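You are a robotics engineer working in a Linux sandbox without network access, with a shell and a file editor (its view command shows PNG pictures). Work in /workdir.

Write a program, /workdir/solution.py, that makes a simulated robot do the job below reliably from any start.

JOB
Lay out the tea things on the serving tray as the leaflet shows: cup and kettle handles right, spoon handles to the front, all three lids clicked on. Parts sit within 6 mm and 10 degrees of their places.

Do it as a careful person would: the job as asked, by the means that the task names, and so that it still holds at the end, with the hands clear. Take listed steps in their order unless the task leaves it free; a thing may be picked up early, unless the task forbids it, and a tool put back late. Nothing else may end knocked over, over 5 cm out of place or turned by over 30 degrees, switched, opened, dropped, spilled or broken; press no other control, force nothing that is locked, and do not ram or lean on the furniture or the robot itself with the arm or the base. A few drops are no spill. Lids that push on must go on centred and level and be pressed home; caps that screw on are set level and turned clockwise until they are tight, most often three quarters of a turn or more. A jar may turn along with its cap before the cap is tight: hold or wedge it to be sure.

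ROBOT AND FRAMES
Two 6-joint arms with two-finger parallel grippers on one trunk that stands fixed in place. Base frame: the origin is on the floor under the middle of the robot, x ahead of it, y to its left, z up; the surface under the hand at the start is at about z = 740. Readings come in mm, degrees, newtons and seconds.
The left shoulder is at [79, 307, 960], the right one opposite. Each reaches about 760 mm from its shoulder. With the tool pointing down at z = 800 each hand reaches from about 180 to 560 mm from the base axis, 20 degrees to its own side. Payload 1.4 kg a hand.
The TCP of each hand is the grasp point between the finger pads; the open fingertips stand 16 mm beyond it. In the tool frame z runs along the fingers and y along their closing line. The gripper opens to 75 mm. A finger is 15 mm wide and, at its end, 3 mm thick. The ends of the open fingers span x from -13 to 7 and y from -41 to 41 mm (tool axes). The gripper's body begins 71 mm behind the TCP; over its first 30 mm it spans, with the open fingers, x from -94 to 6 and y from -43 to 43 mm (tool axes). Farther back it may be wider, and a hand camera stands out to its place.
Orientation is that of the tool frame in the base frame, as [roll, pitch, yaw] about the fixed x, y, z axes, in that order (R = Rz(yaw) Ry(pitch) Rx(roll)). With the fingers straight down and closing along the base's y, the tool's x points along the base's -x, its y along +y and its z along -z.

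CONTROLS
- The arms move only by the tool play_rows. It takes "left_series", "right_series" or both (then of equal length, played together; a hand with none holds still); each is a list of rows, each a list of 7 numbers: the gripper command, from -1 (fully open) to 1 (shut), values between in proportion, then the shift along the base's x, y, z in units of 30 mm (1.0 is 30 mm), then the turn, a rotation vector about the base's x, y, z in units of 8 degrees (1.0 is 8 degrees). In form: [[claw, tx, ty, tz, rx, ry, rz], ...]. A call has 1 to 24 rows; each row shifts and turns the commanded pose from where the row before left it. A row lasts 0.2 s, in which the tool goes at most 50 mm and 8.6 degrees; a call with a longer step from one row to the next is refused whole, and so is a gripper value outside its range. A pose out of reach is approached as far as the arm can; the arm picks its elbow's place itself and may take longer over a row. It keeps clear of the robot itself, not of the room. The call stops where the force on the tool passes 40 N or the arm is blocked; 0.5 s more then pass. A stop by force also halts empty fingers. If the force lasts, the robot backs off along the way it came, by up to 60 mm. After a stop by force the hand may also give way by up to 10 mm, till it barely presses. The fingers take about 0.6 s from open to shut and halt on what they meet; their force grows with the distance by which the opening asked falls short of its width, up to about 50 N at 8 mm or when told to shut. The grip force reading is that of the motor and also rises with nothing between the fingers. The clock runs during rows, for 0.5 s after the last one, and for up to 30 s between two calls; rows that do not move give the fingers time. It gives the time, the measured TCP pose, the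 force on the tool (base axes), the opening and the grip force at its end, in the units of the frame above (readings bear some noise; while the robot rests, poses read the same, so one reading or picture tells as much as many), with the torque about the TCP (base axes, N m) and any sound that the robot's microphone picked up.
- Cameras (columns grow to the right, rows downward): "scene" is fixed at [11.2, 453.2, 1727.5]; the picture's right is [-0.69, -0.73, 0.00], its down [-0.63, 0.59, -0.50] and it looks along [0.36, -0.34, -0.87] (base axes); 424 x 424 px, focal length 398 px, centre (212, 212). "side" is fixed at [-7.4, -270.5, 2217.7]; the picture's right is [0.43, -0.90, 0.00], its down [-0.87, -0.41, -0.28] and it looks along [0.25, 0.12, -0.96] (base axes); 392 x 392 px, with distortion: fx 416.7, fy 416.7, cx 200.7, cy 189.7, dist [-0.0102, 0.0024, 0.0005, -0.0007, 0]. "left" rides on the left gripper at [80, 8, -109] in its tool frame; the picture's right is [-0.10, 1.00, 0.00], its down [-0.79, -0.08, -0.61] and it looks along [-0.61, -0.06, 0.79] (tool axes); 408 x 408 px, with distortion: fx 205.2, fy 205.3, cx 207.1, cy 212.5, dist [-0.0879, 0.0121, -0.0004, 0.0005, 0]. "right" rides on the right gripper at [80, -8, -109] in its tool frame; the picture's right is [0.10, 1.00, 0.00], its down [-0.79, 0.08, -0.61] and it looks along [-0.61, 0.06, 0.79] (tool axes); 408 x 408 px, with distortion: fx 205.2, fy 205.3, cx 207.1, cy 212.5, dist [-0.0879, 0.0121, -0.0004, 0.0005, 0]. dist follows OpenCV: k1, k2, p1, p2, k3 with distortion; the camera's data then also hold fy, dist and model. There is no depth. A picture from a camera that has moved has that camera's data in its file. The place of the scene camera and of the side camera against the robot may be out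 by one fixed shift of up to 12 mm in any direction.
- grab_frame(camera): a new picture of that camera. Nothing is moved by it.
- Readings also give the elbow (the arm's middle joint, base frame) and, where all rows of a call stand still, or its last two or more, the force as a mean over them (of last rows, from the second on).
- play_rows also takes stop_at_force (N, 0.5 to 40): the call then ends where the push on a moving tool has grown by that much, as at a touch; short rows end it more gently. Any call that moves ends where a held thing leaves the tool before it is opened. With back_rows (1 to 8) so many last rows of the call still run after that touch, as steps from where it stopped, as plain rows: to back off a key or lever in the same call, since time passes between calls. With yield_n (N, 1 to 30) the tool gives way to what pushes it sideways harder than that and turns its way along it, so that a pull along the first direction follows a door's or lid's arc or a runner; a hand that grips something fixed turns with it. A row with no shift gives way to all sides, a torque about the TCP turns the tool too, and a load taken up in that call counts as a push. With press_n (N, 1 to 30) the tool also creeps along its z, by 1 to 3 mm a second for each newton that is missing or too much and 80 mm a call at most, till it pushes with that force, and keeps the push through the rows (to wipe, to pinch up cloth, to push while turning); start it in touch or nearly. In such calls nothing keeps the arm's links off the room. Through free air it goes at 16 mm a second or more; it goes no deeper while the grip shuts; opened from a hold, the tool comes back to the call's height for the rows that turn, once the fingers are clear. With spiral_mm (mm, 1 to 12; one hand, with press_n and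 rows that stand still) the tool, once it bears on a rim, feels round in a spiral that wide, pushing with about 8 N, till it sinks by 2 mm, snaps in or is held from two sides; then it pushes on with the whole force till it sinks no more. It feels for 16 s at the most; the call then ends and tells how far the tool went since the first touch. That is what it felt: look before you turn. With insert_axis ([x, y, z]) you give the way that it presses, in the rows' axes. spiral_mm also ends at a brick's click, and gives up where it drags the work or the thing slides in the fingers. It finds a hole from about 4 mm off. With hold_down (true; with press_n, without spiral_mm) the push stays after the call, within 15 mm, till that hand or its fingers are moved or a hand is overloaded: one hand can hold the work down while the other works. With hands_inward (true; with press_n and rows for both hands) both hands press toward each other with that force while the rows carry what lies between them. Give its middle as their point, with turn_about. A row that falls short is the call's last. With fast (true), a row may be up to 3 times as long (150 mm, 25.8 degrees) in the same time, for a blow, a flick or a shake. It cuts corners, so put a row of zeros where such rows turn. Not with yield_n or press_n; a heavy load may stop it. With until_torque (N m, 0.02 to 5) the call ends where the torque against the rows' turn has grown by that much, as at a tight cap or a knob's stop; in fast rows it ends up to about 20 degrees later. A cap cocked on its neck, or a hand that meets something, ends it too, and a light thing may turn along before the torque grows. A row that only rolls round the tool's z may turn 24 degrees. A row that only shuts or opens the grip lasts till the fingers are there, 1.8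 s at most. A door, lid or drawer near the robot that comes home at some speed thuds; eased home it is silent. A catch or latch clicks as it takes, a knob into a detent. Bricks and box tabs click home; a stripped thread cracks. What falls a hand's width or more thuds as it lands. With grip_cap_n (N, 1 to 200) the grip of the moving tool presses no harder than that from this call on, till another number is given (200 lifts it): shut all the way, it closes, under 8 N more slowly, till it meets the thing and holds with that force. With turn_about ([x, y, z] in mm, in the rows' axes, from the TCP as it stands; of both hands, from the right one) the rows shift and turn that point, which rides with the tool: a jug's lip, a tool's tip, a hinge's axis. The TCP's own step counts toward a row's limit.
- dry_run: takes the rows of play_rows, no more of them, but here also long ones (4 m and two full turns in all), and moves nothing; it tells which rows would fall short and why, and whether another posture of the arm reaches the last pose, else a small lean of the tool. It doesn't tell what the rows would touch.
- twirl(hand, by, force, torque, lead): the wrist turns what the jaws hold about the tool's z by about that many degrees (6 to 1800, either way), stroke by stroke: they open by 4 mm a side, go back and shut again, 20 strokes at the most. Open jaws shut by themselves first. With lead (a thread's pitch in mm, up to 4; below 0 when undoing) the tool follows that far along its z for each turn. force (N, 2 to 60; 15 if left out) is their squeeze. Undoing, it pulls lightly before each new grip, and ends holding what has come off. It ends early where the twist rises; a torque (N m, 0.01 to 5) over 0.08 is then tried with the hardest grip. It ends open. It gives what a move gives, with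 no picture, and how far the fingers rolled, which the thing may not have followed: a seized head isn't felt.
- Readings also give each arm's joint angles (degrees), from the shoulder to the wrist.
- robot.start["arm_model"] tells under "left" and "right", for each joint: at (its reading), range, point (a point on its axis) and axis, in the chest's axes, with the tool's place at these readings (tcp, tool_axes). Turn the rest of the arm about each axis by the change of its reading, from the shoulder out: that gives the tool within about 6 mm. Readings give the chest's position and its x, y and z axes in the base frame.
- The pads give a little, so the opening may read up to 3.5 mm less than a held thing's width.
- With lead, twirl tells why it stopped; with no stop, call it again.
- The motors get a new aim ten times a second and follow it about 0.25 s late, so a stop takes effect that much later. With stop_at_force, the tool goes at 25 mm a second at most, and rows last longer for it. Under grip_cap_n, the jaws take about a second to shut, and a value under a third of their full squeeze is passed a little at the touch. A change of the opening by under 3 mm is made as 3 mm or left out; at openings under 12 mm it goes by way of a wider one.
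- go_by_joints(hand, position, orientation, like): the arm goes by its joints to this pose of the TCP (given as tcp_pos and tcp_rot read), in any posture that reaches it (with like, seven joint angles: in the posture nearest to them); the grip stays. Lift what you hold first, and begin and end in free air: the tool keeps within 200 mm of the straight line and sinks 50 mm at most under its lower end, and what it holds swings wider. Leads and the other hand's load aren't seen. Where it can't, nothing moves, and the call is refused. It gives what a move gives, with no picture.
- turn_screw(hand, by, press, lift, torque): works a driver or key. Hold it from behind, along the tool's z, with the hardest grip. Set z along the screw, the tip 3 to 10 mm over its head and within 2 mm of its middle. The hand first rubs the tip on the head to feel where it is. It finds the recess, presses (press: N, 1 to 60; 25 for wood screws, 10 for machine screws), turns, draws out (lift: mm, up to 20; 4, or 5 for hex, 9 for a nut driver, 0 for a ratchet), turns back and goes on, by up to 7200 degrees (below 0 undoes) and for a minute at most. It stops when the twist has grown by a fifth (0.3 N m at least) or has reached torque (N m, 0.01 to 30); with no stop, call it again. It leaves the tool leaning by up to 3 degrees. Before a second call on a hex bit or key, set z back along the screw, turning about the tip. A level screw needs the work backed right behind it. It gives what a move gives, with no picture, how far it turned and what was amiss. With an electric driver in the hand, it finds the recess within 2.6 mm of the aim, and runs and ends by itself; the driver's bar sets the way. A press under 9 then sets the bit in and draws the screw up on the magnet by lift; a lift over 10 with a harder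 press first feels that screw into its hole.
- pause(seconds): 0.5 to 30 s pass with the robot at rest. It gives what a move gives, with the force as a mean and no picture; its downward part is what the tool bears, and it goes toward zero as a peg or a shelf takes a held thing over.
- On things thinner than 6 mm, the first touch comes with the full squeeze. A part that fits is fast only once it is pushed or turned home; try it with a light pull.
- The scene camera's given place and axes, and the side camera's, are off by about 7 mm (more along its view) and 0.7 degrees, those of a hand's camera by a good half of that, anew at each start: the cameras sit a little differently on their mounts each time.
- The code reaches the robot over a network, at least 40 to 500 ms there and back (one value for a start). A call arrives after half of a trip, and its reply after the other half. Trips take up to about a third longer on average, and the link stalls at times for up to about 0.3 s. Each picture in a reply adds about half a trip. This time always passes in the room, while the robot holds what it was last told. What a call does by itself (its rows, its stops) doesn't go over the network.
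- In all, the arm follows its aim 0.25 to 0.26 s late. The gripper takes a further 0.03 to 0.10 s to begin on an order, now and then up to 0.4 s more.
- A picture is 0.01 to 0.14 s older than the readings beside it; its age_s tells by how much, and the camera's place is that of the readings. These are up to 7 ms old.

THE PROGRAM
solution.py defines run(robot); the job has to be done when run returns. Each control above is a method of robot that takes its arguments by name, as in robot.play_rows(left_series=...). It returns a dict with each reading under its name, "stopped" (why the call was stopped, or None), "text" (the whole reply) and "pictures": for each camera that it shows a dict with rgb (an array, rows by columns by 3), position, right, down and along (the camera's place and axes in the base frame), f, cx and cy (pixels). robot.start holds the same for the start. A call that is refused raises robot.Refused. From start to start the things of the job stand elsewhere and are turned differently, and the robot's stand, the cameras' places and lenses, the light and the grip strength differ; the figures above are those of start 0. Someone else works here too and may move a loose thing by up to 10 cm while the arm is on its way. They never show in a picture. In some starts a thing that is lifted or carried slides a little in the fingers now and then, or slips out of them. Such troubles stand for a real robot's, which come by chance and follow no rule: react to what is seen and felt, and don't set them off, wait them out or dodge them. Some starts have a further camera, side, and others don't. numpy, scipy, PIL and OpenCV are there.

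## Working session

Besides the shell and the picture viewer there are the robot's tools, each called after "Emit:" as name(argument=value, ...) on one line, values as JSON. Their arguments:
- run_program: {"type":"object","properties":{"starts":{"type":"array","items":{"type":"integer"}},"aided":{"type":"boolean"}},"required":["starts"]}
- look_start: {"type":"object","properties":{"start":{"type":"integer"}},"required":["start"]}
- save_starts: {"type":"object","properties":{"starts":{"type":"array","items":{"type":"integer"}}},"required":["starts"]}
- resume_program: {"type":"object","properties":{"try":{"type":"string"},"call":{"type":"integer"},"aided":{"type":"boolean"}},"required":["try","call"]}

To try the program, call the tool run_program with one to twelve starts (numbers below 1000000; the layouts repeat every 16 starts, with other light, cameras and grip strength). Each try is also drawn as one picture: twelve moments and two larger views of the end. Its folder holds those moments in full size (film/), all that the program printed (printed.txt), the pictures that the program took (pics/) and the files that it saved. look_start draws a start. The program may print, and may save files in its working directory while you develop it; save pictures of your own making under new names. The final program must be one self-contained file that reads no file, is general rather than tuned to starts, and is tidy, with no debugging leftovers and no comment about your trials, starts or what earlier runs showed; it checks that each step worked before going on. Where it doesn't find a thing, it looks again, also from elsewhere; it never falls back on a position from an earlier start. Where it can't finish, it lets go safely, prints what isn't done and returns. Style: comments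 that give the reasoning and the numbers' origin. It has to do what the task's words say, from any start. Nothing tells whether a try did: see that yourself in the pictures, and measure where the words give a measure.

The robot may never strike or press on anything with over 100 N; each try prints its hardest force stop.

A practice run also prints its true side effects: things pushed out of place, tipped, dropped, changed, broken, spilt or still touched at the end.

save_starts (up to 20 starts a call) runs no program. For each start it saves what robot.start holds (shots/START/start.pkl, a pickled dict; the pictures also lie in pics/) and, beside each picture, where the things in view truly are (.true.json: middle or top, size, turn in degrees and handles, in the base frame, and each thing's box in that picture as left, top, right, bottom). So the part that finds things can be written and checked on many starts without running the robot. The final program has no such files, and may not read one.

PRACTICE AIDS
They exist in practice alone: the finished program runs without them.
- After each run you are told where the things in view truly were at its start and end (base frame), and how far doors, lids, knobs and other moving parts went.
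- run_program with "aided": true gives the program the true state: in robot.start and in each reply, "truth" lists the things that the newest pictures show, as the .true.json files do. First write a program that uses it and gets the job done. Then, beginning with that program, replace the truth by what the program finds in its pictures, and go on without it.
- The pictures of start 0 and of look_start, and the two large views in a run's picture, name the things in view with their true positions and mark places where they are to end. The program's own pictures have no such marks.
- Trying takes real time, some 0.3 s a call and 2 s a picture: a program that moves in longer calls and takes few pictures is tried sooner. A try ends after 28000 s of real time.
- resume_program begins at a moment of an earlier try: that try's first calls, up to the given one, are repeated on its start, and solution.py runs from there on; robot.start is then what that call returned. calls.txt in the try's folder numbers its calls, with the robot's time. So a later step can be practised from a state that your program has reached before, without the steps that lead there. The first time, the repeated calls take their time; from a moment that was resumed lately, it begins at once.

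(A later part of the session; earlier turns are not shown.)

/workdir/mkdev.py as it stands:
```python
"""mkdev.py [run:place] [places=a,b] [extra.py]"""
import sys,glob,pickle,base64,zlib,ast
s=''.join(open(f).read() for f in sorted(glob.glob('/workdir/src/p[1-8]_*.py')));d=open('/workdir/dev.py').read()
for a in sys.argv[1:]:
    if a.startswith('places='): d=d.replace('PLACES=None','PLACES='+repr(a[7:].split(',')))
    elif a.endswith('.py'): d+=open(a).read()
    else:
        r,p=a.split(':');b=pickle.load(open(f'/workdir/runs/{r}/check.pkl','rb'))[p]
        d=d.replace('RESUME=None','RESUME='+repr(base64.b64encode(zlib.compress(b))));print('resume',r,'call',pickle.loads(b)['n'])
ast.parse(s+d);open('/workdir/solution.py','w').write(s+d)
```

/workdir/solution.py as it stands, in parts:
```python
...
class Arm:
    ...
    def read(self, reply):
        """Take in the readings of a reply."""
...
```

```bash
cd /workdir && cat src/p6_see.py
```

```text
# ----------------------------------------------------------------------------------------------
# Seeing: a shape's pose is fitted so that its edges fall on like steps of colour in the pictures
# ----------------------------------------------------------------------------------------------


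def twists(frame, points):
    """How the points move for 1 mm along, and one degree about, each of the frame's axes."""
    axes = frame[:3, :3].T[:, None]
    return np.r_[np.broadcast_to(axes, (3, len(points), 3)),
                 np.radians(np.cross(axes, points - frame[:3, 3]))]


def outline(shape, pose, view, others):
    """The shape's edge points that the view shows: their indices, their places, the edges' normals
    in the picture and the step of colour to expect there."""
    facing = ((apply(inv(pose), view.eye) - shape.quads[:, 0]) * shape.normals).sum(1) > 0
    one, two = facing[shape.sides].T
    index = np.flatnonzero((one != two) | (one & shape.marked))
    points, tangents = apply(pose, shape.points[index]), shape.tangents[index] @ pose[:3, :3].T
    uv, rays, far = view.project(points), unit(points - view.eye), norm(points - view.eye)
    across = np.cross(rays, tangents)
    keep = (view.free(uv) > 4) & (norm(across) > 0.3)
    keep[keep] = cast(view.eye, rays[keep], [(shape, pose)])[0] > far[keep] - 1
    index, points, tangents, uv, rays, far, across = (
        a[keep] for a in (index, points, tangents, uv, rays, far, across))
    across = unit(across) / view.focal[0]
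    rays = unit(np.r_[rays - across, rays + across])
    own, colour = cast(view.eye, rays, [(shape, pose)])
    depth, behind = cast(view.eye, rays, others)
    behind[np.isinf(depth)] = WHITE
    # What the shape rests on may seem to cut into it by a few millimetres.
    colour = np.where((own < depth + 3)[:, None], colour, behind).reshape(2, -1, 3) @ OPPONENT
    keep = (depth.reshape(2, -1).min(0) > far - 4) & np.isfinite(own.reshape(2, -1)).any(0)
    normals = unit(view.project(points + tangents) - uv)[:, ::-1] * (1, -1)
    normals *= np.sign(((view.project(points + 200 * across) - uv) * normals).sum(1))[:, None]
    steps = (colour[1] - colour[0]) / (colour[..., :1].mean(0) + 30)
    return index[keep], points[keep], normals[keep], steps[keep]


class Evidence:
    """What lies across each expected edge of some bodies, in half pixels up to reach either way."""

    def __init__(self, bodies, views, others, frame, reach):
        self.offsets = np.arange(-2 * reach, 2 * reach + 1) / 2
        wide = np.arange(-2 * reach - 2, 2 * reach + 3) / 2
        rates, lines, steps, trust = [], [], [], []
        for view, (k, (shape, pose)) in itertools.product(views, enumerate(bodies)):
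            index, points, normals, step = outline(shape, pose, view, bodies[:k] + bodies[k + 1:] + others)
            uv = view.project(points)
            rates.append(((view.project(points + 0.1 * twists(frame, points)) - uv)
                          * normals).sum(-1).T / 0.1)
            places = uv[:, None] + wide[:, None] * normals[:, None]
            along = normals[:, None, ::-1] * (0.9, -0.9)
            lines.append((sample(view.lab, places + along, np.nan)
                          + sample(view.lab, places - along, np.nan)) / 2)
            steps.append(step)
            # Edges at the foot, where a shadow lies, count less; so do those far from the frame.
            trust.append(np.where(shape.points[index, 2] < 2.5, 0.3, 1)
                         / (1 + (norm(points - frame[:3, 3]) / 150) ** 2))
        self.rates, lines, steps, trust = map(np.concatenate, (rates, lines, steps, trust))
        size = norm(steps)[:, None]
        change = np.nan_to_num(lines[:, 4:] - lines[:, :-4])
        level = np.nan_to_num((lines[:, 4:, 0] + lines[:, :-4, 0]) / 2) + 30
        # Where both sides are expected alike, shading decides which is the brighter.
        self.rise = np.where(size > 0.2, np.einsum("nsc,nc->ns", change, unit(steps)),
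                             abs(change[..., 0]))
        alike = np.clip(self.rise / (norm(change) + 1e-6), 0, 1) ** 3
        strength = (self.rise / level / (0.03 + 0.17 * size)) ** 2
        self.quality = alike * strength / (1 + strength)
        self.weight = np.clip(size[:, 0] / 0.35, 0.4, 1) * trust
        self.peaks = np.zeros_like(self.rise, bool)
        self.peaks[:, 1:-1] = (self.rise[:, 1:-1] > self.rise[:, :-2]) & (
            self.rise[:, 1:-1] >= self.rise[:, 2:])

    def search(self, twists, blur):
        """The support that the edges give to each of the twists."""
        support = cv2.GaussianBlur((self.quality * self.peaks).astype(np.float32), (0, 0),
                                   2 * blur, sigmaY=0.01) * 5 * blur
        support = np.minimum(support, 1) * self.weight[:, None].astype(np.float32)
        support[:, [0, -1]] = 0
        sums, firsts = [], np.arange(len(support)) * len(self.offsets)
        for some in np.array_split(twists, len(twists) // 2000 + 1):
            slots = np.clip(2 * (some @ self.rates.T - self.offsets[0]) + 0.5, 0, len(self.offsets) - 1)
            sums.append(support.ravel()[slots.astype(int) + firsts].sum(1))
        return np.concatenate(sums)

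    def nearest(self, expected, scale):
        """The best edge near each expected offset: its offset and its quality."""
        liking = self.quality * self.peaks * np.exp(-((self.offsets - expected[:, None]) / scale) ** 2 / 2)
        rows, slot = np.arange(len(liking)), np.clip(liking.argmax(1), 1, len(self.offsets) - 2)
        before, top, after = (self.rise[rows, slot + k] for k in (-1, 0, 1))
        fine = np.clip((after - before) / np.maximum(4 * top - 2 * (before + after), 1e-6), -0.5, 0.5)
        return self.offsets[slot] + fine / 2, (self.quality * self.peaks)[rows, slot]


def fit(bodies, views, others, spread, frame=None, window=None):
    """Fit (shape, pose)s as one to the views, from a guess that may be off by spread along and about
    the axes of frame (the first's own, if none). A window of twists is searched first.

    Gives the first's pose, the share of the edges that are found, and how many are in sight."""
    frame = bodies[0][1] if frame is None else frame
    held, total = [inv(frame) @ pose for _, pose in bodies], np.zeros(6)
    stages = [(5, 2.0), (3, 1.0)] if window is None else [(0, 0), (4, 1.5), (3, 1.0)]
    for reach, scale in stages:
        if not reach:
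            pixel = min(norm(view.eye - frame[:3, 3]) / view.focal[0] for view in views)
            span = norm(window[:, :3]).max() + np.radians(norm(window[:, 3:]).max()) * bodies[0][0].radius
        seen = Evidence([(shape, frame @ T) for (shape, _), T in zip(bodies, held)], views, others, frame,
                        reach or int(min(span / pixel, 30)) + 3)
        if len(seen.weight) < 12:
            return frame @ held[0], 0.0, 0
        x = np.zeros(6)
        if not reach:
            x = window[(seen.search(window, 1.2) * (1 - 0.01 * norm(window / spread) ** 2)).argmax()]
        for _ in range(3 if reach else 0):
            offsets, quality = seen.nearest(seen.rates @ x, scale)
            # Errors run alike along an edge, so a point counts as if it were 1.5 pixels off.
            w = seen.weight * quality / (1 + ((offsets - seen.rates @ x) / scale * 1.5) ** 2) / 1.5 ** 2
            prior = 1 / np.square(spread)
            x = np.linalg.solve((seen.rates.T * w) @ seen.rates + np.diag(prior),
                                (seen.rates.T * w) @ offsets - prior * total)
        frame, total = frame @ nudge(x), total + x
    found = quality * np.exp(-(offsets - seen.rates @ x) ** 2 / 2 / 1.2 ** 2)
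    return frame @ held[0], found @ seen.weight / seen.weight.sum(), seen.weight.sum()


def best_fit(fits):
    return max(fits, key=lambda entry: entry[1])


def window(*axes):
    """All twists made of the given (limit, step) or None along and about x, y and z."""
    ranges = [np.arange(-(a[0] // a[1]), a[0] // a[1] + 1) * a[1] if a else [0.0] for a in axes]
    return np.stack(np.meshgrid(*ranges), -1).reshape(-1, 6)


# -- finding things without a guess

CELL = 2.5


def plan_edges(kind):
    """The kind's level outline from above: points, normals and steps of colour.

    Short sides count as much as long ones, lest any long line pass for a slim thing."""
    view = View(dict(rgb=np.zeros((8, 8, 3)), f=500, cx=200, cy=200), shift(z=900) @ turn(0, 180))
    view.room = np.full((400, 400), 9, np.float32)
    ground = Shape(box((160, 160, 160), (-400, 400), (-400, 400), (-2, -1)), step=900)
    _, points, normals, steps = outline(kind.shape, np.eye(4), view, [(ground, np.eye(4))])
    keep = (abs(points[:, 2] - kind.level) < 5) & (norm(steps) > 0.1)
    points, normals, steps = points[keep, :2], normals[keep] * (1, -1), steps[keep]
    weight = np.minimum(norm(steps), 0.5)
    weight = weight / (np.square(normals @ normals.T) @ weight)
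    return points, normals, unit(steps) * (weight / weight.sum())[:, None]


def plan_gradients(views, plane):
    """The pictures' steps of colour, laid onto a level grid and averaged: an outline at just that
    height falls on the same cells in all of them."""
    total, count = np.zeros((2, *plane.shape), np.float32), np.zeros(plane.shape[:2], np.float32)
    for view in views:
        coarse = view.project(plane[::4, ::4]).astype(np.float32)
        uv = sample(coarse, np.stack(np.indices(plane.shape[:2])[::-1], -1) / 4, -99)
        lab = cv2.GaussianBlur(sample(view.lab, uv), (0, 0), 0.7)
        steps = np.array(np.gradient(lab, axis=(1, 0))) / (lab[..., :1] + 30)
        rays = view.eye - plane
        weight = (view.free(uv) > 4) * (rays[..., 2] / norm(rays) ** 2 * 300).clip(0) ** 3
        total += steps * (weight / np.sqrt(np.square(steps).sum((0, 3)) + 0.03 ** 2))[..., None]
        count += weight
    return (total / (count + 0.02)[..., None]).transpose(0, 3, 1, 2)


def guesses(kind, views, middle, half, ground, yaws, most, taken):
    """The likeliest upright poses of a kind within a rectangle of the table, off the taken things."""
    margin = kind.shape.radius
    plane = grid(half[0] + margin, half[1] + margin, CELL, ground + kind.level) + (*middle, 0)
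    size = [fft.next_fast_len(n, True) for n in plane.shape[:2]]
    spectrum = fft.rfft2(plan_gradients(views, plane), size)
    points, normals, steps = plan_edges(kind)
    scores = []
    for yaw in yaws:
        R = turn(2, yaw)[:2, :2]
        column, row = np.round(-points @ R.T / CELL).astype(int).T
        pattern = np.zeros((*size, 2, 3), np.float32)
        np.add.at(pattern, (row, column), (normals @ R.T)[:, :, None] * steps[:, None])
        scores.append(fft.irfft2((spectrum * fft.rfft2(pattern.transpose(2, 3, 0, 1))).sum((0, 1)), size))
    scores = np.array(scores)[:, :plane.shape[0], :plane.shape[1]]
    best, found = scores.max(0) * (abs(plane[..., :2] - middle) < half).all(-1), []
    for thing in taken:
        best[thing.covers(plane)] = 0
    while len(found) < most and best.max() > 0.1:
        at = np.unravel_index(best.argmax(), best.shape)
        found.append(stood(*plane[at][:2], ground, yaws[scores[:, at[0], at[1]].argmax()]))
        best[norm(plane - plane[at]) < 0.45 * margin] = 0
    return found


def best_views(views, point, count=3):
    """The views that show the point nearest, and clear of the fingers."""
    def merit(view):
        far = norm(point - view.eye)
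        return min(view.free(view.project(point)) * far / view.focal[0], 45) / far ** 1.5
    return [view for view in sorted(views, key=merit, reverse=True)[:count] if merit(view) > 0]


def likeness(shape, pose, views, others):
    """How well the colours on and around the shape go with those that it would show there."""
    seen, expected = [], []
    for view in views:
        middle = apply(pose, shape.middle)
        along = unit(middle - view.eye)
        right = unit(np.cross(view.pose[:3, 1], along))
        points = middle + (shape.radius + 8) * grid(1, 1, 0.05)[..., :2] @ [right, np.cross(along, right)]
        rays = unit(points - view.eye).reshape(-1, 3)
        own, colour = cast(view.eye, rays, [(shape, pose)])
        depth, behind = cast(view.eye, rays, others)
        behind[np.isinf(depth)] = WHITE
        shown = np.isfinite(own) & (own < depth + 3)
        uv = view.project(points)
        keep = (cv2.dilate(shown.reshape(41, 41).astype(np.uint8), np.ones((7, 7))) > 0) & (view.free(uv) > 3)
        if keep.sum() > 20:
            for pile, rgb in ((seen, sample(view.rgb, uv)[keep]),
                              (expected, np.where(shown[:, None], colour, behind)[keep.ravel()])):
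                tone = np.log(rgb + 25) @ OPPONENT
                pile.append(tone - tone.mean(0))
    return unit(np.concatenate(seen).ravel()) @ unit(np.concatenate(expected).ravel()) if seen else 0.0


# The upper side of a handle as (x, z), the width that it shows within, and whether it is brighter
# (1) or darker (-1) than what lies behind it.
HANDLES = {"cup": ([(34, 55), (37, 56), (40, 56), (43, 55), (46, 52.5), (49, 49), (51, 44)], 7.5, 1),
           "kettle": ([(56, 120), (64, 120), (72, 120), (80, 116), (88, 110), (96, 102), (101, 85)], 14, -1)}


def handle_turns(kind, pose, views):
    """The turns of a round body at which the pictures show a ridge where its handle would be."""
    path, width, sign = HANDLES[kind.name]
    yaws = np.arange(0, 360, 1.5)
    lines = apply(pose @ turn(2, yaws), [(x, y, z) for y in (-width, 0, width) for x, z in path])
    left, crest, right = np.split(lines, 3, 1)
    total, count = 0, 3
    for view in views:
        uv, rays, far = view.project(lines), unit(crest - view.eye), norm(crest - view.eye)
        a, b, c = np.split(sign * np.log(sample(view.lab, uv)[..., 0] + 15), 3, 1)
        body = Shape(lathe(WHITE, (kind.foot, 0), (path[0][0] - 0.7 * width, kind.level)), step=99)
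        clear = cast(view.eye, rays.reshape(-1, 3), [(body, pose)])[0].reshape(far.shape) > far - 3
        weight = (clear * (view.free(uv).reshape(len(yaws), 3, -1).min(1) > 2)
                  * np.square(norm(np.cross(rays, unit(right - left))) * 250 / far))
        total += (np.tanh(np.minimum(b - a, b - c) / 0.15).clip(-0.3) * weight).sum(1)
        count += weight.sum(1)
    ridge, turns = sum(np.roll(total / count, k) * (3 - abs(k)) for k in range(-2, 3)), []
    while len(turns) < 4 and ridge.max() > (0.5 * turns[0][0] if turns else -9):
        turns.append((ridge.max(), yaws[ridge.argmax()]))
        ridge[abs(wrap(yaws - turns[-1][1])) < 20] = -9
    return [yaw for _, yaw in turns]


UPRIGHT = np.array([6, 6, 0.6, 0.2, 0.2, 8])      # how far a guess at a standing thing may be off


def around(kind, reach=4.5, rise=0):
    """The window in which a standing thing is looked for near a guess."""
    return window((reach, 1.5), (reach, 1.5), (rise, 3), None, None, (12, 3) if kind.period else None)


def find(kind, views, middle, half, ground, bodies, taken, hints=()):
    """Things of a kind within a rectangle of the table: (score, thing), the likeliest first.

    ground tells the height that a thing stands at, and the bodies may hide it. The taken things leave
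    no room for it, but near the poses hints, where it may stand on one of them."""
    round_body = kind.name in ("cup", "kettle", "stand") or not kind.period
    yaws = [0] if round_body else np.arange(0, kind.period, max(300 / kind.shape.radius, 4))
    most = 10 if kind.name in ("spoon", "sweet") else 4
    poses = [shift(z=ground(pose[:2, 3]) - pose[2, 3]) @ pose
             for pose in guesses(kind, views, middle, half, ground(middle), yaws, most, taken)]
    for pose in hints:
        near = best_views(views, apply(pose, kind.shape.middle))
        if near:
            poses.append(fit([(kind.shape, pose)], near, bodies, 2 * UPRIGHT, window=around(kind, 15))[0])
    found = []
    for pose in poses:
        near = best_views(views, apply(pose, kind.shape.middle))
        if not near:
            continue
        turns = turn(2, np.arange(0, 180 if kind.name == "stand" else 1, 20))
        if kind.name in HANDLES:
            pose = fit([(kind.shape, pose)], near, bodies, UPRIGHT, window=around(kind))[0]
            turns = turn(2, np.array(handle_turns(kind, pose, near)))
        if kind.name == "spoon":
            # Its handle, which shows best, looks the same from either end.
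            turns = [np.eye(4), about((0, -26.8, 0), turn(2, 180))]
        for turned in turns:
            T, score, _ = fit([(kind.shape, pose @ turned)], near, bodies, UPRIGHT, window=around(kind))
            # The two tubs, packs and lids differ in a colour alone, which may show only from aside.
            wide = best_views(views, T[:3, 3], 8)
            if not kind.twin or likeness(kind.shape, T, wide, bodies) > likeness(kind.twin.shape, T, wide, bodies):
                found.append((score * (1 + likeness(kind.shape, T, near, bodies)) / 2, Thing(kind, T)))
    best = []
    for score, thing in sorted(found, key=lambda entry: -entry[0]):
        points = apply(thing.pose, kind.skin[::40])
        beside = [other for other in taken if not hints or other.pose[2, 3] > thing.pose[2, 3] - 2]
        if all(other.covers(points).mean() < 0.15 for _, other in best) and all(
                other.covers(points).mean() < 0.4 for other in beside):
            best.append((score, thing))
    return best
```

```bash
cd /workdir && ls runs/045_start124 runs/045_start124/film | head -40; grep -n -A28 'GLASS' runs/045_start124/log.txt | cut -c1-170 | head -70; cat g0.txt g1.txt
```

```text
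runs/045_start124:
calls.txt
check.pkl
film
film.png
log.pkl
log.txt
pics
printed.txt
solution.py

runs/045_start124/film:
00_0s.png
01_52s.png
02_115s.png
03_207s.png
04_330s.png
05_508s.png
06_774s.png
07_953s.png
08_1176s.png
09_1447s.png
10_1785s.png
11_2182s.png
620:[777 1288s] GLASS cpu 80
621-[777 1288s]   take glass at [339.0, 597.0, 744.0] left tilt -0 at [337, 598, 830] open 75 skew False
622-[780 1293s]    fit v[174] glass d=[1.3, 0.1, 0.4, -0.0, 0.0, -0.6] s=0.86 n=111
623-[783 1297s]    settle [-0.3, -1.0, -0.8] -> [-0.3, -0.4, -0.8, 0.1, -0.1, -0.9] in 1
624-[784 1299s]    reached, left [-1.1, -1.1, 0.6, -0.1, 0.1, -0.1] F [1.0, 0.0, 1.0]
625-[786 1301s]    settle [-0.9, -1.8, -0.2] -> [-0.3, -0.5, -0.3, 0.2, 0.0, 0.2] in 2
626-[787 1304s]    grip 0 gap 58.7 F 17 moved [1.2, 0.5, -0.4]
627-[789 1306s]    in_hand v175 d=[0.8, 0.2, 0.2, 0.0, -0.2, -0.6] s=0.80/0.81 gap 58.7 lean 0
628-[789 1306s]   put FINAL [285.0, -41.0, 753.0] tilt 1 at [283, -43, 839] level 1
629-[792 1314s]    in_hand v176 d=[-0.1, -0.0, -0.1, -0.1, 0.1, -0.0] s=0.39/0.38 gap 58.7 lean 1
630-[792 1314s]    fit v[176] tray d=[-2.8, -1.5, -0.4, 0.0, -0.0, -0.2] s=0.40 n=494
631-[792 1314s]    fit v[176] coaster d=[0.2, 0.0, -0.1, 0.0, -0.1, -0.1] s=0.47 n=101
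632-[796 1320s]    settle [-1.6, -0.5, 0.1] -> [-0.7, -0.6, -0.2, 0.2, -0.3, 0.7] in 2
633-[797 1321s]    reached, left [0.2, -1.0, 0.4, -0.3, -0.2, 0.1] F [-1.0, 0.0, 3.0]
634-[798 1322s]    high -1.4
635-[799 1324s]    grip 69 gap 68.7 F 0 moved [0.6, 0.3, 0.6]
636-[803 1330s]    fit v[177] tray d=[-1.6, -0.4, -0.1, 0.0, -0.0, -0.0] s=0.39 n=515
637-[803 1330s]    fit v[177] tray d=[-1.6, -0.4, -0.1, 0.0, 0.0, -0.0] s=0.39 n=514
638-[803 1330s]    fit v[178] tray d=[-1.2, -0.0, 0.2, 0.0, 0.0, -0.1] s=0.46 n=568
639-[803 1330s]    fit v[177, 178] glass d=[2.8, 1.8, 0.1, 0.8, 0.4, 0.2] s=0.38 n=217
640-[803 1330s]    fit v[177, 178] glass d=[7.7, 0.7, -3.1, 0.1, -2.2, 0.9] s=0.31 n=214
641-[803 1330s]    fit v[177, 178] glass d=[5.5, 5.6, -3.1, 2.7, -0.8, -1.1] s=0.30 n=216
642-[803 1330s]    fit v[177, 178] glass d=[0.3, 5.8, -3.3, 2.9, 1.7, -0.1] s=0.30 n=217
643-[803 1330s]    fit v[177, 178] glass d=[1.6, 1.9, 0.9, 0.3, 1.5, -1.1] s=0.29 n=212
644-[803 1330s]    fit v[177, 178] glass d=[-1.5, -4.6, -1.3, -3.4, 2.9, -0.4] s=0.34 n=214
645-[803 1330s]    fit v[177, 178] glass d=[6.4, -4.2, -1.1, -3.2, -1.9, 0.4] s=0.33 n=214
646-[803 1330s]    stands [-2.1, -3.1, -0.3, -0.9, 0.0, -0.1]
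647-[803 1330s]   CHECK coaster
648-[809 1341s]    fit v[180] tray d=[-1.7, 0.9, -0.6, 0.0, 0.0, 0.1] s=0.45 n=455
--
798:[1123 1859s] GLASS cpu 105
799-[1123 1859s] SURVEY
800-[1218 2008s] survey 21
801-[1218 2008s] SURVEY
802-[1314 2160s] survey 21
803-[1314 2160s] FAILED glass the glass is not to be seen
804-[1314 2160s]  = glass TRUE [-6.4, 0.9] yaw 0.0 z [12.0, 104.0] tilt 0
805-[1314 2160s] REVIEW
806-[1316 2164s]    fit v[395] tray d=[0.3, -0.0, -0.5, -0.0, -0.0, 0.0] s=0.52 n=714
807-[1318 2167s]    fit v[396] tray d=[-0.5, 0.6, -0.7, 0.0, -0.0, -0.1] s=0.52 n=901
808-[1321 2173s]    fit v[397] tray d=[-1.3, 0.0, 0.6, -0.0, -0.0, 0.2] s=0.52 n=1032
809-[1323 2176s]    fit v[398] tray d=[-0.1, 2.1, 0.1, 0.0, -0.0, 0.1] s=0.57 n=690
810-[1323 2176s]    fit v[398, 395] napkin pack d=[0.8, -1.4, 0.0, -1.0, -0.5, -0.4] s=0.77 n=188
811-[1323 2176s]    fit v[398, 395] sugar lid d=[0.2, -0.1, 0.0, 0.0, -0.7, 0.1] s=0.74 n=289
812-[1323 2176s]    fit v[398, 396] tea lid d=[-0.0, -0.2, 0.2, 0.2, -1.3, -0.1] s=0.72 n=305
813-[1323 2176s]    fit v[395] kettle lid d=[1.2, 0.3, -0.7, -0.1, -0.7, 0.8] s=0.66 n=144
814-[1323 2176s]    fit v[396, 395] coaster d=[0.0, -1.4, -0.5, 0.2, 1.0, -0.1] s=0.44 n=212
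815-[1323 2176s]    fit v[396, 395] coaster d=[-0.7, -2.2, 0.5, 0.3, -1.1, 0.2] s=0.44 n=223
816-[1323 2176s]    fit v[396, 395] coaster d=[0.2, -3.7, -0.4, 1.2, -0.7, 0.5] s=0.43 n=216
817-[1323 2176s]    fit v[396, 395] coaster d=[1.4, -3.7, -3.2, -0.3, -0.4, -0.7] s=0.48 n=215
818-[1323 2176s]    fit v[396, 395] coaster d=[1.8, -3.2, -3.0, -2.6, -0.5, -1.4] s=0.47 n=194
819-[1323 2176s]    fit v[396, 395] coaster d=[1.2, -0.6, 1.4, 0.1, 0.5, -0.4] s=0.43 n=198
820-[1323 2176s]    fit v[396, 395] coaster d=[0.1, -0.8, -0.6, -0.6, -0.5, -0.3] s=0.41 n=214
821-[1323 2176s]    fit v[395, 396] sweet d=[0.8, -0.1, -0.2, -0.1, 0.7, -0.6] s=0.54 n=126
822-[1323 2176s]    fit v[395, 396] sweet d=[1.3, 0.2, -1.5, -0.2, -0.4, -2.1] s=0.52 n=122
823-[1323 2176s]    fit v[395, 396] sweet d=[1.2, 0.5, -1.7, 0.2, 0.1, -0.9] s=0.54 n=121
824-[1323 2176s]    fit v[395, 396] sweet d=[0.9, 0.6, -1.6, 0.1, 1.2, 0.0] s=0.52 n=126
825-[1323 2176s]    fit v[395, 396] sweet d=[0.9, 0.5, -1.5, -0.2, 1.8, 0.8] s=0.49 n=128
826-[1323 2176s]    fit v[395, 396] sweet d=[0.7, 0.3, -1.6, -0.4, 1.4, 0.3] s=0.50 n=135
40 21s
41 14s
85 16s
86 16s
```

```bash
cd /workdir && rm -rf src_bak_e && cp -r src src_bak_e && python3 mkdev.py && python3 -c "import ast;ast.parse(open('solution.py').read())"
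```

```text
(no output)
```

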